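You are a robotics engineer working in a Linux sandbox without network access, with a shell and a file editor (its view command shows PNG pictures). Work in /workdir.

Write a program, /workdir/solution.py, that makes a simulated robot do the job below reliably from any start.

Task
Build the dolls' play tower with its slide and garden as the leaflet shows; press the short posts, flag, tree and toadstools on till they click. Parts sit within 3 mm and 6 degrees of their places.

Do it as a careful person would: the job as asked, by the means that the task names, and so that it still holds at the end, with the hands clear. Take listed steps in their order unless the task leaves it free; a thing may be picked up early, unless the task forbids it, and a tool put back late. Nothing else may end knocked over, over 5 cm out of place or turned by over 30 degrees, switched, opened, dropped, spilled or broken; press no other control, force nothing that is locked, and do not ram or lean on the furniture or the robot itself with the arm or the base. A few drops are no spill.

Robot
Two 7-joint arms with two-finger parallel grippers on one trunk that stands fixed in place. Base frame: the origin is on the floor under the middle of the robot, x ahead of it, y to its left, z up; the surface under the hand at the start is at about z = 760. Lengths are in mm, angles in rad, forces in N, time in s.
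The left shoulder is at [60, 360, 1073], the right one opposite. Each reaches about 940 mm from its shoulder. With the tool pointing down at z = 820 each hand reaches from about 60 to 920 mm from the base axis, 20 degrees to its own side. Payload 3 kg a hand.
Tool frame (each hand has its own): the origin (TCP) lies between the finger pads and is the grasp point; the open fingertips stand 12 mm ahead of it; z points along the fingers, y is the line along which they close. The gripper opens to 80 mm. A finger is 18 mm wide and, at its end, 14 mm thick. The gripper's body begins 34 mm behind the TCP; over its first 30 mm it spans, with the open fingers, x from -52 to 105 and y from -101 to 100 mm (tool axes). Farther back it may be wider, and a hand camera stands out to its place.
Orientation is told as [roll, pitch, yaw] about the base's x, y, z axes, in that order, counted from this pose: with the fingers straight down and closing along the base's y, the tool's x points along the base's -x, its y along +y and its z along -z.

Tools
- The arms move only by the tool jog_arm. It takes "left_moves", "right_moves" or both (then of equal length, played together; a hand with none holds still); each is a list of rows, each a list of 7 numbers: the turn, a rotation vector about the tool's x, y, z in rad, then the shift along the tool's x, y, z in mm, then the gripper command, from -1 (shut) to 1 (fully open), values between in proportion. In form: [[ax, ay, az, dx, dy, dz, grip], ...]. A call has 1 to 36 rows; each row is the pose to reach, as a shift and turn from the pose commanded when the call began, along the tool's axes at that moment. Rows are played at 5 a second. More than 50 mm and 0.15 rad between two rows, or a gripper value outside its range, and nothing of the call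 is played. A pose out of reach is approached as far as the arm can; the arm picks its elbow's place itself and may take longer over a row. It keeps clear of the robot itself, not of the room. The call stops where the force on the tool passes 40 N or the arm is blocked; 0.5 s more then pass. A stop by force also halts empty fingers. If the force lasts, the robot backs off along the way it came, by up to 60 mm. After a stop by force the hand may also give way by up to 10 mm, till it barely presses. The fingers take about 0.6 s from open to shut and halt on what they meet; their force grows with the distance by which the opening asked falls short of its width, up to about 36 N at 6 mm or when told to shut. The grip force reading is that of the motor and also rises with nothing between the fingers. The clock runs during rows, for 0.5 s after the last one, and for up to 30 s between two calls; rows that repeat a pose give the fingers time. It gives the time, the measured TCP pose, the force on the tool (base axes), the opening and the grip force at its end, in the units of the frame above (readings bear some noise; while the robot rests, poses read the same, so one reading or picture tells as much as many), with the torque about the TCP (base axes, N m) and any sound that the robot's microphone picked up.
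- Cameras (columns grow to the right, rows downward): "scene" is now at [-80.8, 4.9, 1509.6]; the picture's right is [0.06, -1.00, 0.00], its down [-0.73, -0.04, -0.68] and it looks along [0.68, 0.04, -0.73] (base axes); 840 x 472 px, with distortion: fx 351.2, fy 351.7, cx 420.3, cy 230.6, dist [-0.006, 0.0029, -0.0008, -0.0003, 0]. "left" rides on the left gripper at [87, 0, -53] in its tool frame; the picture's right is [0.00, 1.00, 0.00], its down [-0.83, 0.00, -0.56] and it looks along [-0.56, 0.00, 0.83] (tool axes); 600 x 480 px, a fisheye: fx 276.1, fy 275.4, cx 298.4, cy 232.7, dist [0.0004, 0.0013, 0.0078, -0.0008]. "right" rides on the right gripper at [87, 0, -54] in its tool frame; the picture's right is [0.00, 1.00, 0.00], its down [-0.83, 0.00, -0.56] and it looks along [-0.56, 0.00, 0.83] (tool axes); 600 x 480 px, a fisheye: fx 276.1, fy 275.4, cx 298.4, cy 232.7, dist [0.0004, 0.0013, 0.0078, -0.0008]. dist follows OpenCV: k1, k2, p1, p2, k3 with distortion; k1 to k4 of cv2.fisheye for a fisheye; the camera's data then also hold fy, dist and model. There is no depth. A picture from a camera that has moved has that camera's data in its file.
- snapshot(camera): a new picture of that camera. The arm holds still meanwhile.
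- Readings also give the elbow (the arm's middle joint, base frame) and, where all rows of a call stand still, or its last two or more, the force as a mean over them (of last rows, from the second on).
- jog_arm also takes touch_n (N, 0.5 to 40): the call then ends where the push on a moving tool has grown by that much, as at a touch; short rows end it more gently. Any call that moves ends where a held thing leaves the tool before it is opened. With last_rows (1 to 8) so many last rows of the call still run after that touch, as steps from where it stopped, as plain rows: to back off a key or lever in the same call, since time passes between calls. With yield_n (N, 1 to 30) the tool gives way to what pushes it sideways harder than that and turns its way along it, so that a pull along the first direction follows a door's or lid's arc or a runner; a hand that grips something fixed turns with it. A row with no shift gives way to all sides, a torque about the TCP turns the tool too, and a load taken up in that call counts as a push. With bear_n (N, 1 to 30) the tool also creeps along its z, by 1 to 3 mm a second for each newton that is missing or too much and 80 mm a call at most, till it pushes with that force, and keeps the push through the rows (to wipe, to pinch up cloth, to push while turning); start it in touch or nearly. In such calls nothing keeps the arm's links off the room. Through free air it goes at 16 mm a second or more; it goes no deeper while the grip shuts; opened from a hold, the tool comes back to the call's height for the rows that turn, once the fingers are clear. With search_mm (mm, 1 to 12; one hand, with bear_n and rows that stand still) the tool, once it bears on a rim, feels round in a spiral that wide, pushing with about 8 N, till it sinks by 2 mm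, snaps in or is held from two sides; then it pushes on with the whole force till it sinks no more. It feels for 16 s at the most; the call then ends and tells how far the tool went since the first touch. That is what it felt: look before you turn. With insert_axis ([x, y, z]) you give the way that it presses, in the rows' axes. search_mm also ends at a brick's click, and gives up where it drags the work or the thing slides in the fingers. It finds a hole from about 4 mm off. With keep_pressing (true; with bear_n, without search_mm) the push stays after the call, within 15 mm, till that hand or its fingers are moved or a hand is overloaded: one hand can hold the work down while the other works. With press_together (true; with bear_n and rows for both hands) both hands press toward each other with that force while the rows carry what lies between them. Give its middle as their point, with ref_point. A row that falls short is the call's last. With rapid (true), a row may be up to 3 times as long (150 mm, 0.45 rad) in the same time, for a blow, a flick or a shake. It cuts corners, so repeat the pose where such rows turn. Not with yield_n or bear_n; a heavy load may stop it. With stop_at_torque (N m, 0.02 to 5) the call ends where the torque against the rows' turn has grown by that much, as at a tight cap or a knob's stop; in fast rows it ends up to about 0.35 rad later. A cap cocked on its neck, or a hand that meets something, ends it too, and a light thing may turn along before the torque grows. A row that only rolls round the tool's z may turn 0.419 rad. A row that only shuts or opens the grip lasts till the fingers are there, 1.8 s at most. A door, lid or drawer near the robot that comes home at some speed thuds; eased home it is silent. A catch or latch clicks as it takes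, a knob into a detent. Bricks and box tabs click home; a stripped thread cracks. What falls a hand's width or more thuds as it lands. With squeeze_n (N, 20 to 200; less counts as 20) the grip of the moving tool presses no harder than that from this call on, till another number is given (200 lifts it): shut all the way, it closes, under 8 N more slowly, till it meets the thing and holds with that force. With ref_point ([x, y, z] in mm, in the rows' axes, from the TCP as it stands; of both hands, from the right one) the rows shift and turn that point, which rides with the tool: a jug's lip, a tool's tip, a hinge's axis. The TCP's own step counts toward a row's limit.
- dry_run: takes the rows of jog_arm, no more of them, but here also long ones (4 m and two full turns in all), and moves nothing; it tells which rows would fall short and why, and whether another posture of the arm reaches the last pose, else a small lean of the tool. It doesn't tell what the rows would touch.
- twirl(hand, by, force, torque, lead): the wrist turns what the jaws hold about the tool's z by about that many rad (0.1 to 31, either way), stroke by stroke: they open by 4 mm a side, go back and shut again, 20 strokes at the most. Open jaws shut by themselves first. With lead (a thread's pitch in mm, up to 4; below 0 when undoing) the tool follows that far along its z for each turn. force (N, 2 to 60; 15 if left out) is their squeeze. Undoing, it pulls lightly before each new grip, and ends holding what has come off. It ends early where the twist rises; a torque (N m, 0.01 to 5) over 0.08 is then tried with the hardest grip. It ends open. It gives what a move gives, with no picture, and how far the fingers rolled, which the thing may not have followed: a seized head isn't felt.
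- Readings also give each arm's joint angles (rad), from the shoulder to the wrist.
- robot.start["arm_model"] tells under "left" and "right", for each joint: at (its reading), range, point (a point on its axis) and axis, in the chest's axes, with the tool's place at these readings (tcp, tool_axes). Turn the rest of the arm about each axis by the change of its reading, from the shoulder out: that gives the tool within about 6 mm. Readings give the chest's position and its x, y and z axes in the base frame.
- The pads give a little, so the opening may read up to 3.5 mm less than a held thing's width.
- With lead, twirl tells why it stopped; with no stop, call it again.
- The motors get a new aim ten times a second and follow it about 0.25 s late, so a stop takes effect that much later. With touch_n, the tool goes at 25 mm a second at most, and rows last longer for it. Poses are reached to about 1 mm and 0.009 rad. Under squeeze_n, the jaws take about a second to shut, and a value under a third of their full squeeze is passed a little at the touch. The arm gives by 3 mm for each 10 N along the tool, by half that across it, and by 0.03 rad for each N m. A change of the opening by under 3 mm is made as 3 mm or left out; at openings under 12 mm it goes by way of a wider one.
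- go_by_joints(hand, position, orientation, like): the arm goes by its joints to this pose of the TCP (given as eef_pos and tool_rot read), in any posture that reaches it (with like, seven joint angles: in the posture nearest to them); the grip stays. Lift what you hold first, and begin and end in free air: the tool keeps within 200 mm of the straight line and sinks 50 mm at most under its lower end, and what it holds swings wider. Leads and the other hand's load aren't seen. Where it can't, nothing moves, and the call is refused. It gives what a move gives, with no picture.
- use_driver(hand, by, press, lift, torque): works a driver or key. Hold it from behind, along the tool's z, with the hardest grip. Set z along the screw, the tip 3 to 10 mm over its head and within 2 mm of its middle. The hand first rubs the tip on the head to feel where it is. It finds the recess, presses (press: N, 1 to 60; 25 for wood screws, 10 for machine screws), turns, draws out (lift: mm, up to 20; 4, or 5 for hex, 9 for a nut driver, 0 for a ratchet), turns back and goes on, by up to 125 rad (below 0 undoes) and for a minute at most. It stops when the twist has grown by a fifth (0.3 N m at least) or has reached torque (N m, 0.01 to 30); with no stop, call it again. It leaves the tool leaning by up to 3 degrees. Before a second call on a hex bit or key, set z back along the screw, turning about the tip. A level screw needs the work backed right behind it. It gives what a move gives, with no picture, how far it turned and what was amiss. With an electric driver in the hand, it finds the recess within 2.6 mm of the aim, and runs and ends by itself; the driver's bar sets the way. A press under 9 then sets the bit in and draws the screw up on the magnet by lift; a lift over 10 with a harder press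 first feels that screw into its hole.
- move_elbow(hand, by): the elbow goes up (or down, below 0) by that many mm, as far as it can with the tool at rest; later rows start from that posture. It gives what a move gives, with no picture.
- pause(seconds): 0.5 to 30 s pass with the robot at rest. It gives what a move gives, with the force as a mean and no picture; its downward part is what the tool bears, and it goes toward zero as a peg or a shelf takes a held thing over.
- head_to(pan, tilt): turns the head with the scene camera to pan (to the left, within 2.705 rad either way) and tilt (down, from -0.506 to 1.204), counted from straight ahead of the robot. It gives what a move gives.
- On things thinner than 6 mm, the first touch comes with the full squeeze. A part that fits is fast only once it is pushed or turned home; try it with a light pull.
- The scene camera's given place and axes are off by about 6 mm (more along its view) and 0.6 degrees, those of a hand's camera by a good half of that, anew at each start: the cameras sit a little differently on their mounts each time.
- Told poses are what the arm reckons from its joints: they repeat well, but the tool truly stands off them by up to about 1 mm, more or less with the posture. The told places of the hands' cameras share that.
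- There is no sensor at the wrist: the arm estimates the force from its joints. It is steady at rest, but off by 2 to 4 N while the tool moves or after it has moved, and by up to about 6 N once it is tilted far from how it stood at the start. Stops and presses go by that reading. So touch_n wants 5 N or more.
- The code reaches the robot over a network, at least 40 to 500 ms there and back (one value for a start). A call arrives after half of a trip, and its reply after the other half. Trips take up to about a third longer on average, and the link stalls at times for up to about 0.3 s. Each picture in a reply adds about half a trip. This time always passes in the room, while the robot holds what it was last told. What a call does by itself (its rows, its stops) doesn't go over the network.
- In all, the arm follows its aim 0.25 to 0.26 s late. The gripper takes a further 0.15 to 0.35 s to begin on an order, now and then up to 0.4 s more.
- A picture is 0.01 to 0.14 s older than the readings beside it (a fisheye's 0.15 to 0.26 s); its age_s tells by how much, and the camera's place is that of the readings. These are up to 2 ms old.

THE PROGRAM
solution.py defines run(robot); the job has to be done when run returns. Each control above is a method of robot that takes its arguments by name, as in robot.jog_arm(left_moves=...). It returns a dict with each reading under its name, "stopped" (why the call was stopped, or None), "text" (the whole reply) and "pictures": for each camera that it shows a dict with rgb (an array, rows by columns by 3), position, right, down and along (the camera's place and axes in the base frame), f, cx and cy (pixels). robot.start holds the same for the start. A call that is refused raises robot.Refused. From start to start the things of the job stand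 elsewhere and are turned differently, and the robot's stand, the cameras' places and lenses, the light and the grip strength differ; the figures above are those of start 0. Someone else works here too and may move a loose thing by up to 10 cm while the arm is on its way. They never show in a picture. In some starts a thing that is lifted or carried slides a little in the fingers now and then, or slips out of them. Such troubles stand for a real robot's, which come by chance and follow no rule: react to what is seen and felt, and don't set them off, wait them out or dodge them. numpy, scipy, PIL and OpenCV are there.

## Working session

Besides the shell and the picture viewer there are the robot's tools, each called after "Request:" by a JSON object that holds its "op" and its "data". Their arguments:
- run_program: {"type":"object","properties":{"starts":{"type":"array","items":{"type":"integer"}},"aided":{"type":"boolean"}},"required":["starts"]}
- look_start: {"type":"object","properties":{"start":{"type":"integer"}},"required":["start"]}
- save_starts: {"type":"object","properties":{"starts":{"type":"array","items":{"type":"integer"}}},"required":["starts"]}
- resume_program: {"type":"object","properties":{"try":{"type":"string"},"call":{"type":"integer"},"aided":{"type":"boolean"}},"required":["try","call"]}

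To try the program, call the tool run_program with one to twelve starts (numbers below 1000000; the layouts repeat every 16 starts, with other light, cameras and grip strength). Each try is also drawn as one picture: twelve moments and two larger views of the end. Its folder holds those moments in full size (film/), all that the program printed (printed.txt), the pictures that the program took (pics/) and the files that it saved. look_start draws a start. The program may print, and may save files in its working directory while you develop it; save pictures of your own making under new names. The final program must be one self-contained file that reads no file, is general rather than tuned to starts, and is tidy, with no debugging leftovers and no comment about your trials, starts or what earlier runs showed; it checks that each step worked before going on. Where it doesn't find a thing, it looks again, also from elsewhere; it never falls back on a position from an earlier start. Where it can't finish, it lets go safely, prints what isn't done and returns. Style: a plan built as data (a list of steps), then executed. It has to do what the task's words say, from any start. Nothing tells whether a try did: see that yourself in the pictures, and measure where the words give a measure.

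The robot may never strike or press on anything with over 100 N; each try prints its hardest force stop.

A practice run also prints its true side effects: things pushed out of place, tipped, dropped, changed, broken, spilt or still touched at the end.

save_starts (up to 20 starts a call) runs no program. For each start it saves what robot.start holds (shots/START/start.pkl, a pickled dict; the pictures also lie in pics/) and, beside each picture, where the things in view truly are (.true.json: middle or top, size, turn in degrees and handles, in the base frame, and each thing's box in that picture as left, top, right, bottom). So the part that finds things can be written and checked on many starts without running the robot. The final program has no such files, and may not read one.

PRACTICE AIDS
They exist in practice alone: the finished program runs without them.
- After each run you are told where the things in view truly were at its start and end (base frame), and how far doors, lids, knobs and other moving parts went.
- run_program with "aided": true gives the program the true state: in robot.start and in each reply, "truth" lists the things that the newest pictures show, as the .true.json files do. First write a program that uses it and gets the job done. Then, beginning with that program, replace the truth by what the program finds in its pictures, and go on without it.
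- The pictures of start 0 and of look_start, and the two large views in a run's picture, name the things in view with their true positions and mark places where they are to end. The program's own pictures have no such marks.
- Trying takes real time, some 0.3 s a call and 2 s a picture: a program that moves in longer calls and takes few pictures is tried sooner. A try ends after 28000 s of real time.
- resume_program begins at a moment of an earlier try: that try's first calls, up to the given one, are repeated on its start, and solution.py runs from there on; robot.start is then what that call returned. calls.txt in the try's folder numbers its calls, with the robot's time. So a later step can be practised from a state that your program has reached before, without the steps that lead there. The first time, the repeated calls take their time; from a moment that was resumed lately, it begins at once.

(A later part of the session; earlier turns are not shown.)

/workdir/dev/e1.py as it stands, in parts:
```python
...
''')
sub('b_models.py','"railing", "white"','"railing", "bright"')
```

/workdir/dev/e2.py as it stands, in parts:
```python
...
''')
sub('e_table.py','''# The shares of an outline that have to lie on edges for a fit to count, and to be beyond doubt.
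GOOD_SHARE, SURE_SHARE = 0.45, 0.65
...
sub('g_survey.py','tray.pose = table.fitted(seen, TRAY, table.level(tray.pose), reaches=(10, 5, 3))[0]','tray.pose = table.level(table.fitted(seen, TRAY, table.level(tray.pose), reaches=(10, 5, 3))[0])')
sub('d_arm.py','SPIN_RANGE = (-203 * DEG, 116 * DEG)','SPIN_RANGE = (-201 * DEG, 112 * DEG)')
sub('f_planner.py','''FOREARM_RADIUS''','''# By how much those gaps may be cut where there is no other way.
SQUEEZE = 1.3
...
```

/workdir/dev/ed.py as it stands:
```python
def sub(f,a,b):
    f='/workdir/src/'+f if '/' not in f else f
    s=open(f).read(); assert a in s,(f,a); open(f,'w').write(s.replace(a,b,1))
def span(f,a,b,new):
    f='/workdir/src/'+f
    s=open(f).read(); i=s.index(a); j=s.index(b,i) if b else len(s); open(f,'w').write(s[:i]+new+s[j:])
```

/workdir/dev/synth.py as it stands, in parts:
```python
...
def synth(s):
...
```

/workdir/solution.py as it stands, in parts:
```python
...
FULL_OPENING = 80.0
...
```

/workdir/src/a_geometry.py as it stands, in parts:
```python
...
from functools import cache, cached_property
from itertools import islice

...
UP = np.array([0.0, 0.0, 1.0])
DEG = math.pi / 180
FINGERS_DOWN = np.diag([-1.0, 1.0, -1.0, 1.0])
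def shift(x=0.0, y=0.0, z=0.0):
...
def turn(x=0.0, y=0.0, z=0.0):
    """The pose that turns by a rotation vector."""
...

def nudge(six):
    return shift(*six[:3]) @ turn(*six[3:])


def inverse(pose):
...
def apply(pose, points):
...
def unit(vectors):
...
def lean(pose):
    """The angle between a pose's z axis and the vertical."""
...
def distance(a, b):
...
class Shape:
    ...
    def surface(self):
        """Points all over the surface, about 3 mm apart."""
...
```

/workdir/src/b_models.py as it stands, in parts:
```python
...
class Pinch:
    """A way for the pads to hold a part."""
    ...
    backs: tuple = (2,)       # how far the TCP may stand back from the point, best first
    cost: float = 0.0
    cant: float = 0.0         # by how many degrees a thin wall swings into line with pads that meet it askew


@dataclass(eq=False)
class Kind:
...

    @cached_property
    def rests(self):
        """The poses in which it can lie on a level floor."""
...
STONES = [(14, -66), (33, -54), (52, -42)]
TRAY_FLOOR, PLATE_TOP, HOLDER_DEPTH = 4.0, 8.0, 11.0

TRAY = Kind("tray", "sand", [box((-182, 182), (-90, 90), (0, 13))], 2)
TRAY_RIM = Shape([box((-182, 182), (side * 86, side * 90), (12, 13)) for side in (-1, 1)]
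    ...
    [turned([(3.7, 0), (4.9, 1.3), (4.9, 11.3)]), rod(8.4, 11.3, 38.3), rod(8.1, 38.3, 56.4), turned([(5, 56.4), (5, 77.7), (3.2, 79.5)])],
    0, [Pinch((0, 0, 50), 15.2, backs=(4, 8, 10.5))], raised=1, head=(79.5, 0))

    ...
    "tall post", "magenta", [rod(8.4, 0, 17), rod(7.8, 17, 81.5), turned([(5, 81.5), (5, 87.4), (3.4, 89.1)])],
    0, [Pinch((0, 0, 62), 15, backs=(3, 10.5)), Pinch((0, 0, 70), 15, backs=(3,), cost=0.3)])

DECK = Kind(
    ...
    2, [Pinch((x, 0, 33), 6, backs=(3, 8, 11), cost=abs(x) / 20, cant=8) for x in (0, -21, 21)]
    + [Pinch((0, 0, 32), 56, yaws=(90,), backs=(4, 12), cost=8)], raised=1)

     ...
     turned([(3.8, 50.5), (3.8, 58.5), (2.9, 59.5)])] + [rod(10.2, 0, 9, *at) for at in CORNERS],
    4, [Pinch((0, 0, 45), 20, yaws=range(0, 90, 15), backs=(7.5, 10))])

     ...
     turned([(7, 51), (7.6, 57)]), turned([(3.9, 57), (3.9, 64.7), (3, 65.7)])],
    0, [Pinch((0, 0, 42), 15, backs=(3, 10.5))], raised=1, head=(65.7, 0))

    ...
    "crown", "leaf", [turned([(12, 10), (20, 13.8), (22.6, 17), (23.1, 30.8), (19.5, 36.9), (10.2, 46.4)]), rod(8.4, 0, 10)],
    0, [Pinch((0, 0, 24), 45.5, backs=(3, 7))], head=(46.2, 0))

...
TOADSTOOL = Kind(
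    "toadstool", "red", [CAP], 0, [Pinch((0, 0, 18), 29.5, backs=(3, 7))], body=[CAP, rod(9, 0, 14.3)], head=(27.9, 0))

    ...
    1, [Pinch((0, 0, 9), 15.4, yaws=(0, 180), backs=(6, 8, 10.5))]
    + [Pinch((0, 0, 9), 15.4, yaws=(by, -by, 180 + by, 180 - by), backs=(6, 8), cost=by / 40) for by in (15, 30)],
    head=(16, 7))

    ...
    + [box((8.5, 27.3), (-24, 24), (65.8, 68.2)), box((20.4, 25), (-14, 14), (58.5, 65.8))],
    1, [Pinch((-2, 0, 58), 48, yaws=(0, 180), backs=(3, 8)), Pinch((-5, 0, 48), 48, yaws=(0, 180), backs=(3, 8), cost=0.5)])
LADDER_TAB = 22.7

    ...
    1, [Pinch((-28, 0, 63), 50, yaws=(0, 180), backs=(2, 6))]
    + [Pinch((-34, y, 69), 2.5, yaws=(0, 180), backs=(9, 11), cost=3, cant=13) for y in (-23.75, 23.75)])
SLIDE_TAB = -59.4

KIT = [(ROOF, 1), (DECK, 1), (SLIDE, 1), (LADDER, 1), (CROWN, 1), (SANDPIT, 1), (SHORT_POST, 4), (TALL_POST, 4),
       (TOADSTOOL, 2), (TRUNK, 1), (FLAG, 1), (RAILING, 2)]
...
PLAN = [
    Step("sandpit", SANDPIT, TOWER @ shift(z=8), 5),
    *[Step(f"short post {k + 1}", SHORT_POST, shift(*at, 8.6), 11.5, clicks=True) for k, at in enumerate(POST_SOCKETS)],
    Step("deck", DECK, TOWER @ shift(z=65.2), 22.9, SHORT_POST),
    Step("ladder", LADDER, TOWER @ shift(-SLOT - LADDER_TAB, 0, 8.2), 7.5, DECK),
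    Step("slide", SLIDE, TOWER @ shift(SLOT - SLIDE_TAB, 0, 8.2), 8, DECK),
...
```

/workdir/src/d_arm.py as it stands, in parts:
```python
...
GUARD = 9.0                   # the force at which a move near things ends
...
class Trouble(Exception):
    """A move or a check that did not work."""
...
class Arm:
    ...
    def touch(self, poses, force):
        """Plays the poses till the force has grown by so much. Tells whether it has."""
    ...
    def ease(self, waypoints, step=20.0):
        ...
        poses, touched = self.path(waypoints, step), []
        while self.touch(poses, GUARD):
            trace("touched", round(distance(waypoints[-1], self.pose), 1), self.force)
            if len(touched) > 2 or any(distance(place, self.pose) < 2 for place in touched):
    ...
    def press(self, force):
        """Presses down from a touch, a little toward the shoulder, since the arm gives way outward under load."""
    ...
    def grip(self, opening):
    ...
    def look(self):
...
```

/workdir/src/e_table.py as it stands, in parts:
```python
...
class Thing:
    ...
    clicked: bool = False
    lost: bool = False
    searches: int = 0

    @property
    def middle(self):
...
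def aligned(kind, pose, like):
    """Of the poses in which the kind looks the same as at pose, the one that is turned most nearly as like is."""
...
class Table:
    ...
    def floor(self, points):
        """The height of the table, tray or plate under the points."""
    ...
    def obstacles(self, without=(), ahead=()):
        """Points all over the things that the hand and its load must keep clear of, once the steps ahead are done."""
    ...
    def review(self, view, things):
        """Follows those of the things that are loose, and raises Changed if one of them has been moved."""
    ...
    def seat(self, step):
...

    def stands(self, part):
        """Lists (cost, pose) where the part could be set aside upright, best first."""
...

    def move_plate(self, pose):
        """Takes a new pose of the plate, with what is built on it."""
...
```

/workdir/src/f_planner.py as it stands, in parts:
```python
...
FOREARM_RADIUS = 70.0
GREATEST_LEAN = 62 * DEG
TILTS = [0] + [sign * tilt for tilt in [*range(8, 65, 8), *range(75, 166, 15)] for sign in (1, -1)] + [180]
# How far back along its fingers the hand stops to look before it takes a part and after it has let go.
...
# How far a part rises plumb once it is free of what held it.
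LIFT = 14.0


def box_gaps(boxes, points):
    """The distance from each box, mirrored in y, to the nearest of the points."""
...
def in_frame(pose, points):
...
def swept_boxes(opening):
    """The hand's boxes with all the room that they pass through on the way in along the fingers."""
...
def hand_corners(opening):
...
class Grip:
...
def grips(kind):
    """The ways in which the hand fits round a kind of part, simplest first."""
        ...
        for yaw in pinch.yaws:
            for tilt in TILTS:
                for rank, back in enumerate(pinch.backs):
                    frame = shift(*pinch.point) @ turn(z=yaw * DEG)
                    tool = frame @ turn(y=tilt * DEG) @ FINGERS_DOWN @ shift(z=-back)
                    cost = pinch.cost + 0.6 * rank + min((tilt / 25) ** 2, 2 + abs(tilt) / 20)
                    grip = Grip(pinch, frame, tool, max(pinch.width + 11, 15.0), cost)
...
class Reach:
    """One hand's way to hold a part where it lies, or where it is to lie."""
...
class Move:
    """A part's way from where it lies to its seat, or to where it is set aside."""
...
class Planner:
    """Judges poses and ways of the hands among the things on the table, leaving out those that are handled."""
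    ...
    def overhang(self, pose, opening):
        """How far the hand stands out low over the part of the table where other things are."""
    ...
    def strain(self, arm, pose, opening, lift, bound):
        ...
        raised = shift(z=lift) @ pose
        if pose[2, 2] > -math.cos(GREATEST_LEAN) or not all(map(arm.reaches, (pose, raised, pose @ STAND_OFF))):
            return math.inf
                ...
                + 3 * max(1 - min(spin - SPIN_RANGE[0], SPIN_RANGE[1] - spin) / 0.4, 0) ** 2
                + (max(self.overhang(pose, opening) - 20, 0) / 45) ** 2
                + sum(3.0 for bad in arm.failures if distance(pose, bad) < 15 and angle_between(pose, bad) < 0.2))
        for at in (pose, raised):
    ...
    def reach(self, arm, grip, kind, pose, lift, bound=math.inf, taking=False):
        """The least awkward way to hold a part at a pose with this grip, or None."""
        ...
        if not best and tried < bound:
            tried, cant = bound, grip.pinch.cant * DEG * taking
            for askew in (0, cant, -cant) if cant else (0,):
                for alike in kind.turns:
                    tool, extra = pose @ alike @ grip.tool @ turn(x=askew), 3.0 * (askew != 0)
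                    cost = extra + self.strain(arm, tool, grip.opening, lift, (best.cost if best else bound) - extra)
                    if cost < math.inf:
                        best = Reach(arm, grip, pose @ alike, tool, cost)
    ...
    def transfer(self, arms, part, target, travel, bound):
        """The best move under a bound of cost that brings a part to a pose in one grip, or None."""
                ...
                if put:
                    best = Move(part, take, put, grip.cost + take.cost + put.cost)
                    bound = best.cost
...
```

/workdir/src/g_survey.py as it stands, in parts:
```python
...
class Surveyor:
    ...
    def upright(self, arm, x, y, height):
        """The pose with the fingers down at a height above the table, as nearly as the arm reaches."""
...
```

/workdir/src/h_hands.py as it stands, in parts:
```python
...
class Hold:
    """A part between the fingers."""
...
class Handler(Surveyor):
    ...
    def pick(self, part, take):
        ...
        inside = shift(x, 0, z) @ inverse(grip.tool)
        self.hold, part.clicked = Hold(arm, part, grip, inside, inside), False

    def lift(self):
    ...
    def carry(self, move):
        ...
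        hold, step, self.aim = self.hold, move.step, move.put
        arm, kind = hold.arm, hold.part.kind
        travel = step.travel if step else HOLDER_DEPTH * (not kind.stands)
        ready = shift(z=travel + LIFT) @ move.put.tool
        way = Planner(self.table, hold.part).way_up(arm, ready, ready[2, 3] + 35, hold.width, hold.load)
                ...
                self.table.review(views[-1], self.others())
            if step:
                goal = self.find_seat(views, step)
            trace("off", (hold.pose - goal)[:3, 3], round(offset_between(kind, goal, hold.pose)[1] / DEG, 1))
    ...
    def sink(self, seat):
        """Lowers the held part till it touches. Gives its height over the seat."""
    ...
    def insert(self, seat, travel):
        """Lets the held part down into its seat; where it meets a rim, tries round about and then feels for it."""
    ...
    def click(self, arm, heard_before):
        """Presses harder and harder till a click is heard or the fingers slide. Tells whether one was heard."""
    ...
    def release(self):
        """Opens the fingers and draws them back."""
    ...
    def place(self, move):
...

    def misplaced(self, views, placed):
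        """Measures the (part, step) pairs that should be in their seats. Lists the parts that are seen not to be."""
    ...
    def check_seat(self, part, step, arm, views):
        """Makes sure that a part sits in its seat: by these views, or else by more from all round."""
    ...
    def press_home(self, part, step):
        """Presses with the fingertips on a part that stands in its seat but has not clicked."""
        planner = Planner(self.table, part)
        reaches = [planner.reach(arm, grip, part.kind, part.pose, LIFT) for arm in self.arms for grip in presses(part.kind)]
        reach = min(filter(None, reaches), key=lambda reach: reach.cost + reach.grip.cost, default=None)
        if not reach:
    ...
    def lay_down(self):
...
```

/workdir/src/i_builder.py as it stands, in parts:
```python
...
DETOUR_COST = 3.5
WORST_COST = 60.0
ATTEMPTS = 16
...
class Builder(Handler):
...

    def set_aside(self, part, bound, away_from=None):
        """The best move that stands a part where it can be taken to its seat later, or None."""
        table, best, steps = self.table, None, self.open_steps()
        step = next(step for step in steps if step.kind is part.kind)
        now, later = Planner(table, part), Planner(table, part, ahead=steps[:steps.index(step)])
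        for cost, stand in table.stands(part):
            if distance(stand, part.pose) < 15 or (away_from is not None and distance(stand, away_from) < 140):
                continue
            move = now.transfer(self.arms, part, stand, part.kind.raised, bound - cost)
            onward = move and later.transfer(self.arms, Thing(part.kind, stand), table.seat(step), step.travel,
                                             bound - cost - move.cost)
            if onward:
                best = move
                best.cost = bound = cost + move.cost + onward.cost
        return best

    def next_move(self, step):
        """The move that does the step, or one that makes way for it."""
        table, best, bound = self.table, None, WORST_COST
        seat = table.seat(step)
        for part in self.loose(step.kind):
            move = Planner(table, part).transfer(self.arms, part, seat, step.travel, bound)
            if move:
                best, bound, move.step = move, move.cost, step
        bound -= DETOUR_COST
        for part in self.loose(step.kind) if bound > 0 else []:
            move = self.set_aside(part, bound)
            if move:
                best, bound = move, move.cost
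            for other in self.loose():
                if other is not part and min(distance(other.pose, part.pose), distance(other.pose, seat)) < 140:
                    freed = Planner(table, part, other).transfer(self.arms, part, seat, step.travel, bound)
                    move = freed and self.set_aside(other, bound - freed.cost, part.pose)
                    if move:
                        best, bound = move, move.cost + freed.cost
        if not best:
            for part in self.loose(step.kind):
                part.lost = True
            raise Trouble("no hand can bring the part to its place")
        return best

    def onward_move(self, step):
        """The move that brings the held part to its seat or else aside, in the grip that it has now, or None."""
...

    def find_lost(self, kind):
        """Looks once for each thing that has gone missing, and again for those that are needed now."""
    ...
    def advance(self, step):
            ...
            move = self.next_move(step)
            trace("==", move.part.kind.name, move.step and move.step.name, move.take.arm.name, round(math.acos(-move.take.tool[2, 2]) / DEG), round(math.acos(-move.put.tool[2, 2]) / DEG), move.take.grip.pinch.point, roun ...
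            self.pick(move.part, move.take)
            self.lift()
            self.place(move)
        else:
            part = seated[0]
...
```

```bash
cd /workdir; cp -r src old/src_016b; cd dev; python - <<'E'
from ed import *
f='b_models.py'
sub(f,'''    cant: float = 0.0         # by how many degrees a thin wall swings into line with pads that meet it askew
''','''    cant: float = 0.0         # by how many degrees a thin wall swings into line with pads that meet it askew
    tilts: tuple = (0, 180)   # the least and the most degrees by which the hand may lean from the part's z
    corner: float = 0.0       # how far the point lies toward the pads' lower corner, with the part on its side
''')
sub(f,'''    0, [Pinch((0, 0, 50), 15.2, backs=(4, 8, 10.5))], raised=1''','''    0, [Pinch((0, 0, 50), 15.6, backs=(4, 8, 10.5)), Pinch((0, 0, 67), 10, backs=(8, 10.5), cost=1, tilts=FALLEN),
        Pinch((0, 0, 25), 16.4, backs=(8, 10.5), cost=2, tilts=FALLEN)], raised=1''')
sub(f,'''Pinch((0, 0, 70), 15, backs=(3,), cost=0.3)])''','''Pinch((0, 0, 70), 15, backs=(3,), cost=0.3)]
    + [Pinch((0, 0, z), 15.5, backs=(8, 10.5), cost=1, tilts=FALLEN) for z in (72, 45, 25)])''')
sub(f,'''    + [Pinch((0, 0, 32), 56, yaws=(90,), backs=(4, 12), cost=8)], raised=1)''','''    + [Pinch((0, 0, 30), 56, yaws=(90,), backs=(4, 10.5), cost=8),
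       Pinch((0, 0, 31), 56, yaws=(90,), backs=(12.3,), cost=8, tilts=(45, 75), corner=6.5)], raised=1)''')
sub(f,'''    0, [Pinch((0, 0, 42), 15, backs=(3, 10.5))], raised=1''','''    0, [Pinch((0, 0, 42), 15, backs=(3, 10.5))] + [Pinch((0, 0, z), 14.5, backs=(8, 10.5), cost=1, tilts=FALLEN) for z in (48, 28)],
    raised=1''')
sub(f,'45.5, backs=(3, 7))]','45.5, backs=(3, 7, 9))]')
sub(f,'29.5, backs=(3, 7))]','29.5, backs=(3, 7, 9))]')
sub(f,'''cost=by / 40) for by in (15, 30)],''','''cost=by / 40) for by in (15, 30)]
    + [Pinch((0, 0, 7), 15.2, yaws=(*range(45, 136, 15), *range(225, 316, 15)), backs=(9, 11.5), cost=1, tilts=FALLEN)],''')
sub(f,'''Pinch((-5, 0, 48), 48, yaws=(0, 180), backs=(3, 8), cost=0.5)])''','''Pinch((-5, 0, 48), 48, yaws=(0, 180), backs=(3, 8), cost=0.5)]
    + [Pinch((-1, y, 42), 24, yaws=(90, 270), backs=(2, 6), cost=3, tilts=FALLEN) for y in (-22.6, 22.6)])''')
sub(f,'''cost=3, cant=13) for y in (-23.75, 23.75)])''','''cost=3, cant=13) for y in (-23.75, 23.75)]
    + [Pinch((-39, y, 30), 15, yaws=(90, 270), backs=(4, 7), cost=3, tilts=FALLEN) for y in (-23.75, 23.75)])''')
sub(f,'''TRAY_FLOOR, PLATE_TOP, HOLDER_DEPTH = 4.0, 8.0, 11.0
''','''TRAY_FLOOR, PLATE_TOP, HOLDER_DEPTH = 4.0, 8.0, 11.0
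FALLEN = (40, 140)            # the tilts of the pinches that are meant for a part on its side
''')
span(f,'''    @cached_property
    def rests(''','TOWER = ','''    def grounded(self, pose):
        """The pose, turned as it is, with the middle over the origin and the lowest point at z = 0."""
        x, y, _ = apply(pose, self.solid.middle)
        return shift(-x, -y, -apply(pose, self.solid.corners)[:, 2].min()) @ pose

    @cached_property
    def rests(self):
        """The poses in which it can lie on a level floor."""
        corners, found, faces = self.solid.corners, [], []
        for face in ConvexHull(corners).equations[:, :3]:
            if any(apply(alike, face) @ known > 0.99 for known in faces for alike in self.turns):
                continue
            pose = self.grounded(turning(face, -UP))
            points, (x, y, height) = apply(pose, corners), apply(pose, self.solid.surface.mean(0))
            foot = ConvexHull(points[points[:, 2] < 0.3, :2], qhull_options="QJ")
            if (foot.equations @ [x, y, 1]).max() < -0.1 * height:
                faces.append(face)
                found.append(pose)
        return found

    @cached_property
    def leanings(self):
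        """Poses from which it rights itself when it is let go."""
        foot, centre = self.solid.corners[self.solid.corners[:, 2] < 0.5], self.solid.surface.mean(0)
        found = []
        for toward in np.arange(0, 2 * math.pi / self.folds, math.pi / 2) if self.folds else [0]:
            tipping = math.atan2(apply(turn(z=-toward), foot - centre)[:, 0].max(), centre[2])
            found += [self.grounded(turn(y=share * tipping) @ turn(z=-toward)) for share in (0.3, 0.6)]
        return found


''')
sub('a_geometry.py','''def nudge(six):''','''def turning(direction, onto):
    """The pose that turns one direction onto another by the shortest way."""
    return turn(*Rotation.align_vectors([onto], [direction])[0].as_rotvec())


def nudge(six):''')
f='f_planner.py'
sub(f,'GREATEST_LEAN = 62 * DEG','GREATEST_LEAN = 74 * DEG')
sub(f,'[*range(8, 65, 8), *range(75, 166, 15)]','[*range(8, 57, 8), *range(60, 73, 4), 80, 90, *range(100, 175, 8)]')
sub(f,'''            for tilt in TILTS:
                for rank, back in enumerate(pinch.backs):
                    frame = shift(*pinch.point) @ turn(z=yaw * DEG)
                    tool = frame @ turn(y=tilt * DEG) @ FINGERS_DOWN @ shift(z=-back)
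''','''            for tilt in [tilt for tilt in TILTS if pinch.tilts[0] <= abs(tilt) <= pinch.tilts[1]]:
                for rank, back in enumerate(pinch.backs):
                    frame = shift(*pinch.point) @ turn(z=yaw * DEG)
                    tool = frame @ turn(y=tilt * DEG) @ FINGERS_DOWN @ shift(-pinch.corner * np.sign(tilt), 0, -back)
''')
sub(f,'''    cost: float
    step: Step = None
''','''    cost: float
    travel: float             # how deep the part goes into what takes it
    step: Step = None
''')
sub(f,'best = Move(part, take, put, grip.cost + take.cost + put.cost)','best = Move(part, take, put, grip.cost + take.cost + put.cost, travel)')
sub(f,'''                + (max(self.overhang(pose, opening) - 20, 0) / 45) ** 2
''','''                + (max(self.overhang(pose, opening) - 20, 0) / 45) ** 2 + (max(-pose[2, 0] - 0.55, 0) / 0.07) ** 2
''')
sub(f,'''            tried, cant = bound, grip.pinch.cant * DEG * taking
            for askew in (0, cant, -cant) if cant else (0,):
                for alike in kind.turns:
''','''            tried, cant = bound, grip.pinch.cant * DEG * taking
            if not kind.folds and lean(pose) > 0.1:
                pose = pose @ turn(z=math.atan2(pose[2, 1], pose[2, 0]))
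            for askew in (0, cant, -cant) if cant else (0,):
                for alike in [alike for alike in kind.turns if (pose @ alike @ grip.tool)[2, 2] < -math.cos(GREATEST_LEAN)]:
''')
sub(f,'''        if pose[2, 2] > -math.cos(GREATEST_LEAN) or not all(''','''        if not all(''')
span('e_table.py','    def stands(self','    def move_plate(','''    def stands(self, part, attitudes=None, most=20):
        """Lists (cost, pose, depth) where the part could be set aside, best first: upright, or in one of the attitudes."""
        kind, found = part.kind, []
        others = np.array([other.middle[:2] for other in self.parts if other is not part]
                          + [self.seat(step)[:2, 3] for step in PLAN])
        if attitudes is None:
            found = [(4.0, pose, HOLDER_DEPTH) for held, pose in self.holders
                     if held is kind and np.linalg.norm(others - pose[:2, 3], axis=1).min() > 20]
            attitudes = [np.eye(4)] * int(kind.stands)
        for spot in self.bare_spots:
            room = np.linalg.norm(others - spot[:2], axis=1).min()
            cost = (max(170 - room, 0) / 30) ** 2 + (np.linalg.norm(spot - self.plate.middle) / 300) ** 2
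            for attitude in attitudes:
                count = 8 if lean(attitude) > 0.01 else 4 // (kind.folds or 4)
                step = math.pi / 4 if count == 8 else math.pi / 2
                found += [(cost, shift(*spot) @ turn(z=k * step) @ attitude, 0.0) for k in range(count)]
        return sorted(found, key=lambda stand: stand[0])[:most]

''')
sub('d_arm.py','''        while self.touch(poses, GUARD):
''','''        while self.touch(poses, GUARD) and distance(self.pose, waypoints[-1]) > 2:
''')
E
grep -n "stands" ../src/*.py; cat synth.py | head -40
```

```text
../src/b_models.py:38:        self.stands = np.ptp(foot[:, :2], axis=0).min() > 12
../src/e_table.py:259:        """How deep the part stands in one of its seats."""
../src/e_table.py:263:    def stands(self, part, attitudes=None, most=20):
../src/e_table.py:271:            attitudes = [np.eye(4)] * int(kind.stands)
../src/f_planner.py:136:        """How far the hand stands out low over the part of the table where other things are."""
../src/g_survey.py:125:        """Finds the plate, the trays, the parts and what stands round them."""
../src/g_survey.py:140:        table.holders = [(part.kind, part.pose) for part in table.parts if not part.kind.stands]
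../src/h_hands.py:49:        """The tool's pose at which the part stands at a height over a seat."""
../src/h_hands.py:159:        travel = step.travel if step else HOLDER_DEPTH * (not kind.stands)
../src/h_hands.py:241:        elif part.kind.stands:
../src/h_hands.py:283:        """Presses with the fingertips on a part that stands in its seat but has not clicked."""
../src/i_builder.py:25:        """The best move that stands a part where it can be taken to its seat later, or None."""
../src/i_builder.py:29:        for cost, stand in table.stands(part):
../src/i_builder.py:69:        goals = [(DETOUR_COST + 6 + cost, stand, None) for cost, stand in table.stands(part) if hold.setbacks < 4]
from core import *
def synth(s):
    tr=truth(s); T=Table()
    def P(t,flip=0,dx=0): return shift(t['centre'][0],t['centre'][1],t['foot_top_z'][0])@turn(z=t['yaw']*DEG+flip)@shift(dx)
    T.plate=Thing(PLATE,P(tr['tower lawn plate'][0]))
    d=P(tr['tower deck'][0])@turn(z=np.pi/2); sp=P(tr['toy sandpit'][0])@turn(z=np.pi/2); d[2,3]=sp[2,3]=760
    T.trays=[Thing(TRAY,d@shift(23,-30)),Thing(TRAY,sp@shift(-42,45))]
    add=lambda k,p:T.parts.append(Thing(k,p))
    add(DECK,d@shift(z=12)); add(ROOF,d@shift(138,-2,4)); add(RAILING,d@shift(0,-94,5)); add(RAILING,d@shift(138,-94,5))
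    for y in(36,-8,-52,-96): add(SHORT_POST,d@shift(-133,y,5)); add(TALL_POST,d@shift(-88,y,4))
    add(SANDPIT,sp@shift(z=4)); add(LADDER,P(tr['toy ladder'][0],np.pi,-1.8)); add(SLIDE,P(tr['slide chute'][0]))
    add(TRUNK,sp@shift(-90,2,5)); add(CROWN,sp@shift(-89,91,4)); add(FLAG,sp@shift(-175,-2.5,4)@turn(z=-np.pi/2))
    add(TOADSTOOL,sp@shift(-175,48,4)); add(TOADSTOOL,sp@shift(-175,106,4))
    g=level_grid(56.).reshape(-1,3)+UP*760
    T.bare_spots=g[(T.beyond_work(g)<0)&(np.abs(g[:,1])<330)&(np.min([b.outside(g) for b in T.trays+[T.plate]],0)>68)&(g[:,0]>330)]
    T.holders=[(p.kind,p.pose) for p in T.parts if not p.kind.stands]
    c=np.stack(np.meshgrid(np.arange(-150,-60,8.),np.arange(-183,-85,8.),np.arange(16,180,8.)),-1).reshape(-1,3)
    c=c[np.abs(c[:,0]+112)<55-c[:,2]/5]
    T.clutter=apply(sp,c).astype(np.float32)
    st=pickle.load(open(f'/workdir/shots/{s}/start.pkl','rb')); b=Builder(FakeRobot(st)); b.table=T
    return b
if __name__=='__main__':
  for s in map(int,sys.argv[1:]):
    b=synth(s); T=b.table; print('start',s,T.plate.pose[:2,3],round(heading(T.plate.pose)/DEG))
    for st in PLAN:
      for _ in range(4):
        t=time.time()
        try: m=b.next_move(st)
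        except Trouble:
            p=b.loose(st.kind)[0]; print(' ',st.name,'NONE',f'{time.time()-t:.1f}s'); p.step=st; p.pose=T.plate.pose@st.seat; break
        p=m.part; pl=Planner(T,p); g=m.take.grip
        print(f' {st.name if m.step else "ASIDE "+p.kind.name:13s}{m.take.arm.name[0]} c{m.cost:5.1f} tilt{tilt_of(g):4d} g{g.cost:4.1f} | '+' | '.join(f'c{r.cost:4.1f} spin{r.arm.spin(r.tool)/DEG:5.0f} str{r.arm.stretch(r.tool):4.0f} room{pl.room(r.arm,r.tool,g.opening,True)[0]:5.1f},{pl.room(r.arm,r.tool,g.opening,True)[1]:3.0f} ov{pl.overhang(r.tool,g.opening):3.0f}' for r in(m.take,m.put)),f'{time.time()-t:.1f}s','' if m.step else m.put.part[:2,3])
        p.step=m.step; p.pose=m.put.part
        if m.step: break
```

```bash
cd /workdir/dev; python - <<'E'
from ed import *
f='b_models.py'
span(f,'''    @cached_property
    def rests(''','TOWER = ','''    def toppled(self, pose):
        """The pose in which it comes to rest when it is let go on a level floor, turned as given."""
        down = start = -pose[2, :3]
        for step in np.geomspace(0.05, 0.002, 200):
            foot = self.feet[np.argmax(self.feet @ down)]
            down = unit(down - step * unit(foot - (foot @ down) * down))
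        return self.grounded(pose @ turning(down, start))


''')
sub(f,'''        self.stands = np.ptp(''','''        self.feet = self.solid.corners - self.solid.surface.mean(0)
        self.stands = np.ptp(''')
span('e_table.py','    def stands(self','    def move_plate(','''    def free_spots(self, part):
        """Lists (cost, place) on the bare table where the part could be put, best first."""
        others = np.array([other.middle[:2] for other in self.parts if other is not part])
        found = [((max(170 - np.linalg.norm(others - spot[:2], axis=1).min(), 0) / 30) ** 2
                  + (np.linalg.norm(spot - self.plate.middle) / 300) ** 2, spot) for spot in self.bare_spots]
        return sorted(found, key=lambda pair: pair[0])

    def stands(self, part):
        """Lists (cost, pose, depth) where the part could be set aside upright, on the table or in a holder."""
        kind = part.kind
        if kind.stands:
            yaws = np.arange(0, 2 * math.pi / kind.folds, math.pi / 2) if kind.folds else [0]
            return [(cost, shift(*spot) @ turn(z=yaw), 0.0) for cost, spot in self.free_spots(part) for yaw in yaws][:20]
        return [(4.0, pose, HOLDER_DEPTH) for held, pose in self.holders
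                if held is kind and all(other is part or distance(other.pose, pose) > 20 for other in self.parts)]

''')
sub('f_planner.py','''    @cached_property
    def tree(self):''','''    def lay_outs(self, arms, part):
        """Yields moves that lay a part on the bare table, first those after which it rests most nearly upright."""
        kind, options = part.kind, {}
        for grip in grips(kind):
            for arm in arms:
                take = self.reach(arm, grip, kind, part.pose, self.table.depth(part) + LIFT, taking=True)
                for tilt in np.arange(-32, 66, 4) * DEG if take else []:
                    attitude = turn(y=-tilt) @ FINGERS_DOWN @ inverse(grip.tool)
                    options.setdefault(tuple(attitude[2, :3].round(2)), []).append((take, attitude))
        ranked = []
        for alike in options.values():
            leans = [lean(kind.toppled(turn(y=off) @ alike[0][1])) for off in (-TOPPLE_MARGIN, TOPPLE_MARGIN)]
            fall = abs(lean(alike[0][1]) - max(leans))
            ranked += [(take.cost + take.grip.cost + 12 * max(leans) + 6 * fall, take, attitude) for take, attitude in alike]
        for merit, take, attitude in sorted(ranked, key=lambda option: option[0]):
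            arm, grip, moves = take.arm, take.grip, []
            for cost, spot in self.table.free_spots(part)[:4]:
                for yaw in np.arange(8) * math.pi / 4:
                    pose = shift(*spot) @ turn(z=yaw) @ kind.grounded(attitude)
                    strain = self.strain(arm, pose @ grip.tool, grip.opening, LIFT, 12)
                    if strain < math.inf:
                        moves.append(Move(part, take, Reach(arm, grip, pose, pose @ grip.tool, strain), merit + cost + strain, 0.0))
            yield from sorted(moves, key=lambda move: move.cost)[:4]

    @cached_property
    def tree(self):''')
sub('f_planner.py','''LIFT = 14.0
''','''LIFT = 14.0
# By how much a part may lean more or less than planned when it is let go.
TOPPLE_MARGIN = 7 * DEG
''')
span('i_builder.py','    def set_aside(','    def onward_move(','''    def set_aside(self, part, bound, away_from=None):
        """The best move that stands a part where it can be taken to its seat later, or None."""
        table, best, steps = self.table, None, self.open_steps()
        step = next(step for step in steps if step.kind is part.kind)
        now, later = Planner(table, part), Planner(table, part, ahead=steps[:steps.index(step)])
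        for cost, stand, depth in table.stands(part):
            if distance(stand, part.pose) < 15 or (away_from is not None and distance(stand, away_from) < 140):
                continue
            move = now.transfer(self.arms, part, stand, depth, bound - cost)
            onward = move and later.transfer(self.arms, Thing(part.kind, stand), table.seat(step), step.travel,
                                             bound - cost - move.cost)
            if onward:
                best = move
                best.cost = bound = cost + move.cost + onward.cost
        return best

    def forward(self, part, step, bound):
        """The best move that brings a part to its seat, or else to a stand on the way there, or None."""
        move = Planner(self.table, part).transfer(self.arms, part, self.table.seat(step), step.travel, bound)
        if move:
            move.step, bound = step, move.cost
        return bound > DETOUR_COST and self.set_aside(part, bound - DETOUR_COST) or move

    def make_way(self, part, step, bound):
        """The best move that sets aside another part which is in the way of this one, or None."""
        best, seat = None, self.table.seat(step)
        for other in self.loose():
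            if other is not part and min(distance(other.pose, part.pose), distance(other.pose, seat)) < 140:
                freed = Planner(self.table, part, other).transfer(self.arms, part, seat, step.travel, bound)
                move = freed and self.set_aside(other, bound - freed.cost, part.pose)
                if move:
                    best = move
                    best.cost = bound = move.cost + freed.cost
        return best

    def lay_out(self, part, step):
        """The move that lays a part in the open, righted as far as may be and so that it can be taken on, or None."""
        moves = list(islice(Planner(self.table, part).lay_outs(self.arms, part), 8))
        for move in moves:
            rest = shift(*apply(move.put.part, part.kind.solid.middle)[:2], self.table.height) @ part.kind.toppled(move.put.part)
            if self.forward(Thing(part.kind, rest), step, AWKWARD_COST):
                return move
        return moves[0] if moves else None

    def next_move(self, step):
        """The move that does the step, or one that leads up to it."""
        best, bound, parts = None, WORST_COST, self.loose(step.kind)
        for plan, extra in ((self.forward, 0), (self.make_way, DETOUR_COST)):
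            for part in parts:
                move = bound > extra and plan(part, step, bound - extra)
                if move:
                    best, bound = move, move.cost + (0 if move.step else DETOUR_COST)
        for part in parts:
            if bound > AWKWARD_COST and (not best or lean(part.pose) > 0.1 and not part.laid_out):
                best = self.lay_out(part, step) or best
        if not best:
            for part in parts:
                part.lost = True
            raise Trouble("no hand can bring the part to its place")
        return best

''')
sub('i_builder.py','WORST_COST = 60.0','AWKWARD_COST, WORST_COST = 35.0, 60.0')
span('i_builder.py','        goals = [(DETOUR','    def find_lost','''        goals = [(DETOUR_COST + 6 + cost, stand, depth, None) for cost, stand, depth in table.stands(part) if hold.setbacks < 4]
        if part.kind is step.kind and hold.setbacks < 3:
            goals.insert(0, (0.0, table.seat(step), step.travel, step))
        planner, grip = Planner(table, part), replace(hold.grip, tool=inverse(hold.inside))
        for cost, goal, travel, its_step in goals:
            put = planner.reach(hold.arm, grip, part.kind, goal, travel + LIFT, bound - cost)
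            if put:
                bound = cost + put.cost
                best = Move(part, None, put, bound, travel, its_step)
        return best

''')
sub('e_table.py','''    lost: bool = False
''','''    lost: bool = False
    laid_out: bool = False    # whether a hand has laid it where it is
''')
f='h_hands.py'
sub(f,'''        arm, kind = hold.arm, hold.part.kind
        travel = step.travel if step else HOLDER_DEPTH * (not kind.stands)
''','''        arm, kind, travel = hold.arm, hold.part.kind, move.travel
''')
span(f,'''        if step:
            self.insert(goal, step.travel)''','''    def misplaced(''','''        if move.travel:
            self.insert(goal, move.travel)
        else:
            self.sink(goal)
        if step and step.clicks:
            part.clicked = self.click(arm, heard_before)
        elif step:
            arm.press(9)
        part.pose, part.doubt = aligned(part.kind, goal, hold.pose), 2.0
        self.release()
        if step:
            self.check_seat(part, step, arm, self.look_back(arm, part))
        elif lean(goal) > 0.01:
            part.lost = part.laid_out = True
        else:
            self.table.review(self.look(arm), [part])

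''')
sub(f,'''self.hold, part.clicked = Hold(arm, part, grip, inside, inside), False''','''self.hold, part.clicked, part.laid_out = Hold(arm, part, grip, inside, inside), False, False''')
E
cat > fall.py <<'E'
# offline: a part of each kind dropped at random near its way; how far does the planner get?
from synth import *
rng=np.random.default_rng(int(sys.argv[1])); names=sys.argv[3:]
def desc(m): 
    sl=lambda r:round(math.copysign(math.acos(-r.tool[2,2])/DEG,r.tool[2,0]))
    return f"{'SEAT' if m.step else 'holder' if m.travel else 'lay%.0f'%(lean(m.put.part)/DEG)}{'' if m.part is part else '('+m.part.kind.name+')'} {m.take.arm.name[0]} p{m.take.grip.pinch.point} {sl(m.take)}>{sl(m.put)} c{m.cost:.0f}"
for trial in range(int(sys.argv[2])):
  for kind,_ in KIT:
    if names and kind.name not in names: continue
    s=int(rng.integers(16)); b=synth(s); T=b.table
    step=rng.choice([st for st in PLAN if st.kind is kind])
    for st in PLAN[:PLAN.index(step)]:
        p=b.loose(st.kind)[0]; p.step=st; p.pose=T.seat(st)
    for p in b.loose(kind)[1:]: T.parts.remove(p) if rng.random()<2 else None
    part=b.loose(kind)[0]; home=part.pose[:3,3].copy()
    for _ in range(200):
        a=rng.random()**.5; at=home*(1-a)+T.seat(step)[:3,3]*a+rng.normal(0,35,3)
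        pose=shift(*at[:2],T.floor(at[None])[0])@kind.toppled(turn(*Rotation.random(random_state=rng).as_rotvec()) if rng.random()<.5 or not kind.folds else turn(z=rng.random()*6.3)@turn(*rng.normal(0,.6,2),0))
        pts=apply(pose,kind.solid.surface)
        if cKDTree(T.obstacles([part])).query(pts)[0].min()>2 and np.ptp(T.floor(pts))==0: break
    part.pose=pose; out=[]; t=time.time(); l0=lean(pose)/DEG
    for k in range(5):
        try: m=b.next_move(step)
        except Trouble: out.append('NONE'); break
        out.append(desc(m))
        if m.step: break
        q=m.put.part; m.part.laid_out=lean(q)>.01
        m.part.pose=q if lean(q)<.01 else shift(*apply(q,kind.solid.middle)[:2],760)@kind.toppled(q)
    print(f'{s:2d} {step.name:12s} lean {l0:3.0f} at {apply(inverse(T.plate.pose),at)[:2].round()} {time.time()-t:3.0f}s:',' | '.join(out),flush=True)
E
sed -i 's/    T.clutter=apply(sp,c)/    T.clutter=apply(sp,c)/' synth.py
(python fall.py 1 2 > /tmp/f1.txt 2>&1 &); timeout 560 python fall.py 2 2; cat /tmp/f1.txt
```

```text
13 roof         lean 139 at [ -17. -264.]   0s: NONE
 4 deck         lean   0 at [-247.   33.]   1s: lay0(tall post) l p(0, 0, 62) 0>0 c3 | SEAT l p(0, 34, 4) 0>0 c2
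 9 slide        lean   0 at [-109.  281.]   0s: SEAT r p(-28, 0, 63) 8>8 c0
13 ladder       lean  76 at [-174.  -21.]   0s: NONE
11 crown        lean  88 at [ 106. -204.]   1s: SEAT r p(0, 0, 24) -28>60 c6
13 sandpit      lean  90 at [-153.  211.]   2s: lay0(ladder) r p(-2, 0, 58) 0>0 c9 | SEAT r p(8, 0, 13) -34>56 c8
 7 short post 3 lean  91 at [  35. -226.]   6s: NONE
10 tall post 1  lean  90 at [-236.  -53.]   0s: SEAT l p(0, 0, 62) -26>64 c6
10 toadstool 1  lean  68 at [ -53. -139.]   1s: SEAT l p(0, 0, 18) 36>-32 c2
12 trunk        lean  92 at [ 149. -204.]  15s: lay92 r p(0, 0, 42) 12>12 c27 | SEAT r p(0, 0, 48) 44>-48 c29
11 flag         lean 102 at [ -33. -208.]  14s: lay102 r p(0, 0, 7) 13>12 c30 | SEAT l p(0, 0, 7) 31>-72 c58
 2 railing 2    lean  90 at [-118. -141.]   0s: SEAT l p(0, 0, 31) -18>72 c23
 0 roof         lean 139 at [116. 202.]   0s: NONE
13 deck         lean  90 at [  9. -49.]   0s: SEAT l p(0, 34, 4) 66>-24 c2
 0 slide        lean   0 at [ 216. -264.]   0s: SEAT r p(-28, 0, 63) 8>8 c0
15 ladder       lean  76 at [ 46. 144.]   1s: lay0 r p(-5, 0, 48) -4>72 c12 | SEAT r p(-2, 0, 58) 8>8 c1
 1 crown        lean 134 at [ 31. 216.]   3s: lay52 r p(0, 0, 24) 54>-28 c18 | SEAT r p(0, 0, 24) 42>-8 c0
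14 sandpit      lean  90 at [  0. 122.]   2s: lay92 l p(0, 0, 13) -18>-16 c32 | SEAT r p(-8, 0, 13) 58>-32 c4
 7 short post 4 lean  91 at [25. 16.]   1s: SEAT r p(0, 0, 50) -27>64 c7
11 tall post 4  lean  90 at [ 27. 130.]   6s: lay92 r p(0, 0, 25) 26>24 c30 | SEAT r p(0, 0, 62) -19>72 c7
 5 toadstool 2  lean  67 at [ -22. -122.]  21s: lay68 r p(0, 0, 18) -15>-4 c22 | SEAT r p(0, 0, 18) -12>56 c6
15 trunk        lean  92 at [253.  89.]   1s: SEAT r p(0, 0, 28) -24>68 c9
 8 flag         lean 102 at [-27. 114.]   1s: NONE
 5 railing 1    lean  90 at [153. 153.]   0s: NONE
 7 roof         lean 139 at [-203.  -21.]   0s: NONE
 8 deck         lean  90 at [  -3. -209.]   0s: SEAT l p(0, 34, 4) 58>-32 c8
 4 slide        lean  90 at [229. 174.]   1s: lay0 r p(-39, -23.75, 30) -26>64 c11 | SEAT r p(-28, 0, 63) 0>0 c0
 5 ladder       lean  90 at [-25. -41.]   0s: NONE
 3 crown        lean  50 at [  74. -188.]   0s: SEAT r p(0, 0, 24) 26>-24 c1
 5 sandpit      lean   0 at [   2. -126.]   0s: SEAT r p(0, 0, 13) 0>0 c1
 8 short post 1 lean  91 at [  60. -100.]   4s: NONE
 0 tall post 2  lean  91 at [-51. 106.]   4s: NONE
 8 toadstool 2  lean 180 at [ 41. 105.]  25s: lay140 r p(0, 0, 18) -24>16 c42 | lay72 l p(0, 0, 18) 43>-28 c23 | SEAT l p(0, 0, 18) 43>-24 c2
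11 trunk        lean  92 at [ 105. -184.]   9s: lay0(crown) r p(0, 0, 24) 0>0 c14 | SEAT r p(0, 0, 42) -20>72 c13
14 flag         lean 102 at [ 87. -32.]   2s: NONE
 4 railing 1    lean   0 at [-147.   39.]  11s: lay0(tall post) r p(0, 0, 62) 0>0 c10 | SEAT l p(0, 0, 30) -16>-16 c10
 1 roof         lean 139 at [-150. -223.]   0s: NONE
 5 deck         lean  23 at [101. 216.]   1s: lay0(tall post) l p(0, 0, 62) 0>0 c1 | SEAT l p(0, 34, 4) 23>0 c1
 6 slide        lean   0 at [231. 208.]   0s: SEAT r p(-28, 0, 63) -16>-16 c1
14 ladder       lean  90 at [ 98. 189.]   0s: NONE
13 crown        lean 134 at [-27. 213.]   4s: lay88 r p(0, 0, 24) 29>-20 c27 | SEAT r p(0, 0, 24) 56>-32 c3
 5 sandpit      lean  90 at [ 20. -42.]   0s: SEAT r p(0, 0, 13) 58>-32 c4
11 short post 3 lean  91 at [-39. 125.]  10s: lay92 r p(0, 0, 25) 11>12 c29 | SEAT l p(0, 0, 50) -19>72 c11
 4 tall post 3  lean  91 at [-220.   12.]   0s: SEAT l p(0, 0, 62) -23>68 c6
```

```bash
cd /workdir/dev; python - <<'E'
from ed import *
sub('b_models.py','np.geomspace(0.05, 0.002, 200)','np.geomspace(0.06, 0.003, 400)')
sub('b_models.py','''yaws=range(0, 90, 15), backs=(7.5, 10))])''','''yaws=range(0, 90, 15), backs=(7.5, 10)),
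        Pinch((40, 40, 2), 20.6, yaws=range(0, 360, 45), backs=(6, 9), tilts=(100, 180))])''')
sub('f_planner.py','''    @cached_property
    def tree(self):''','''    def grab(self, arms, part):
        """A way to get any portion of a part between the pads, so that it is drawn into line as they shut, or None."""
        points = apply(part.pose, part.kind.solid.surface).astype(np.float32)
        low, high, centre = points.min(0), points.max(0), points.mean(0)
        step, options = max(part.kind.solid.radius / 5, 7), []
        for yaw, tilt in product(np.arange(0, 360, 15) * DEG, np.array([-24, 0, 24, 42]) * DEG):
            attitude = turn(z=yaw) @ turn(y=-tilt) @ FINGERS_DOWN
            height = max(low[2] + 2, high[2] - 36) - apply(attitude, hand_corners(0)[0])[:, 2].min()
            for x, y in product(*(np.arange(low[k] - 28, high[k] + 29, step) for k in (0, 1))):
                tool = shift(x, y, height) @ attitude
                local = in_frame(tool, points)
                across = local[(np.abs(local[:, 0]) < 9) & (np.abs(local[:, 2] - 2.5) < 9.5)]
                for opening in (30.0, 55.0, FULL_OPENING):
                    between = across[np.abs(across[:, 1]) < opening / 2]
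                    if len(between) > 15 and np.ptp(between[:, 0]) > 12 and box_gaps(swept_boxes(opening), local).min() > 2.5:
                        middle = between.mean(0)
                        cost = (np.ptp(between[:, 1]) / 8 + abs(middle[0]) / 2 + abs(middle[1]) / 6 + max(middle[2] - 4, 0) / 2
                                + np.linalg.norm(apply(tool, middle) - centre) / 15)
                        options.append((cost, tool, opening))
                        break
        best, bound = None, 40.0
        for (cost, tool, opening), arm in product(sorted(options, key=lambda option: option[0]), arms):
            strain = self.strain(arm, tool, opening, LIFT, bound - cost) if cost < bound else math.inf
            if strain < math.inf:
                held = inverse(part.pose) @ tool
                best, bound = Reach(arm, Grip(None, held, held, opening, cost), part.pose, tool, strain), cost + strain
        return best

    @cached_property
    def tree(self):''')
sub('a_geometry.py','from itertools import islice','from itertools import islice, product')
sub('i_builder.py','''        moves = list(islice(Planner(self.table, part).lay_outs(self.arms, part), 8))
''','''        planner = Planner(self.table, part)
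        moves = list(islice(planner.lay_outs(self.arms, part), 8))
''')
sub('i_builder.py','''        return moves[0] if moves else None
''','''        if moves:
            return moves[0]
        take = planner.grab(self.arms, part)
        return take and Move(part, take, None, take.cost, 0.0)
''')
sub('i_builder.py','''            self.pick(move.part, move.take)
            self.lift()
            self.place(move)
''','''            self.pick(move.part, move.take)
            self.lift()
            self.place(move) if move.put else self.lay_down()
''')
sub('i_builder.py','round(math.acos(-move.put.tool[2, 2]) / DEG), move.take.grip.pinch.point,','move.put and round(math.acos(-move.put.tool[2, 2]) / DEG), move.put and move.take.grip.pinch.point,')
s=open('fall.py').read()
s=s.replace("    return f\"{'SEAT'","    if not m.put: return f'GRAB {sl(m.take)} o{m.take.grip.opening} g{m.take.grip.cost:.0f} c{m.cost:.0f}'\n    return f\"{'SEAT'")
s=s.replace("if m.step: break","if m.step or not m.put: break")
s=s.replace("    part.pose=pose;","    part.pose=pose; T0=pickle.dumps([(p.kind.name,p.pose) for p in T.things+T.trays]); ")
s=s.replace("    print(f'{s:2d}","    if 'NONE' in out: open(f'/tmp/none_{s}_{step.name.replace(\" \",\"\")}.pkl','wb').write(pickle.dumps((T0,pose)))\n    print(f'{s:2d}")
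open('fall.py','w').write(s)
E
(python fall.py 1 2 > /tmp/f1.txt 2>&1 &); timeout 560 python fall.py 2 2 | grep -E "NONE|GRAB|roof"; sleep 20;  grep -E "NONE|GRAB|roof" /tmp/f1.txt
```

```text
13 roof         lean 139 at [ -17. -264.]  40s: lay140 l p(40, 40, 2) 44>-24 c41 | lay140 l p(40, 40, 2) -25>-24 c41 | lay140 l p(40, 40, 2) -25>-24 c41 | lay140 l p(40, 40, 2) -25>-24 c41 | lay140 l p(40, 40, 2) -25>-24 c41
13 ladder       lean  76 at [-174.  -21.]   4s: GRAB 24 o80.0 g8 c4
 7 short post 3 lean  91 at [  35. -226.]  10s: GRAB -24 o80.0 g8 c1
11 flag         lean  93 at [ 44. -61.]   5s: GRAB 24 o55.0 g5 c1
 2 roof         lean   0 at [-132. -270.]   0s: SEAT l p(0, 0, 45) 0>0 c0
 8 deck         lean  90 at [ -34. -210.]   2s: GRAB 0 o30.0 g4 c0
 9 toadstool 1  lean  68 at [-37. 110.]   4s: GRAB -24 o55.0 g5 c1
 9 trunk        lean  93 at [ 24. 218.]   8s: GRAB 0 o30.0 g5 c0
15 flag         lean   0 at [ 37. -27.]   6s: NONE
 7 roof         lean 139 at [-203.  -21.]  35s: lay148 r p(40, 40, 2) -32>-16 c49 | lay140 r p(40, 40, 2) -23>-24 c41 | lay140 r p(40, 40, 2) -25>-24 c41 | lay140 r p(40, 40, 2) -25>-24 c41 | lay140 r p(40, 40, 2) -25>-24 c41
 5 ladder       lean  90 at [-25. -41.]   2s: GRAB 24 o30.0 g4 c1
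 8 short post 1 lean  91 at [  60. -100.]   7s: GRAB 24 o80.0 g10 c1
 0 tall post 2  lean  91 at [-51. 106.]   7s: NONE
14 flag         lean 102 at [ 87. -32.]  10s: NONE
 1 roof         lean 139 at [-150. -223.]  36s: lay140 l p(40, 40, 2) -25>-24 c41 | lay140 l p(40, 40, 2) -25>-24 c41 | lay140 l p(40, 40, 2) -25>-24 c41 | lay140 l p(40, 40, 2) -25>-24 c41 | lay140 l p(40, 40, 2) -25>-24 c41
```

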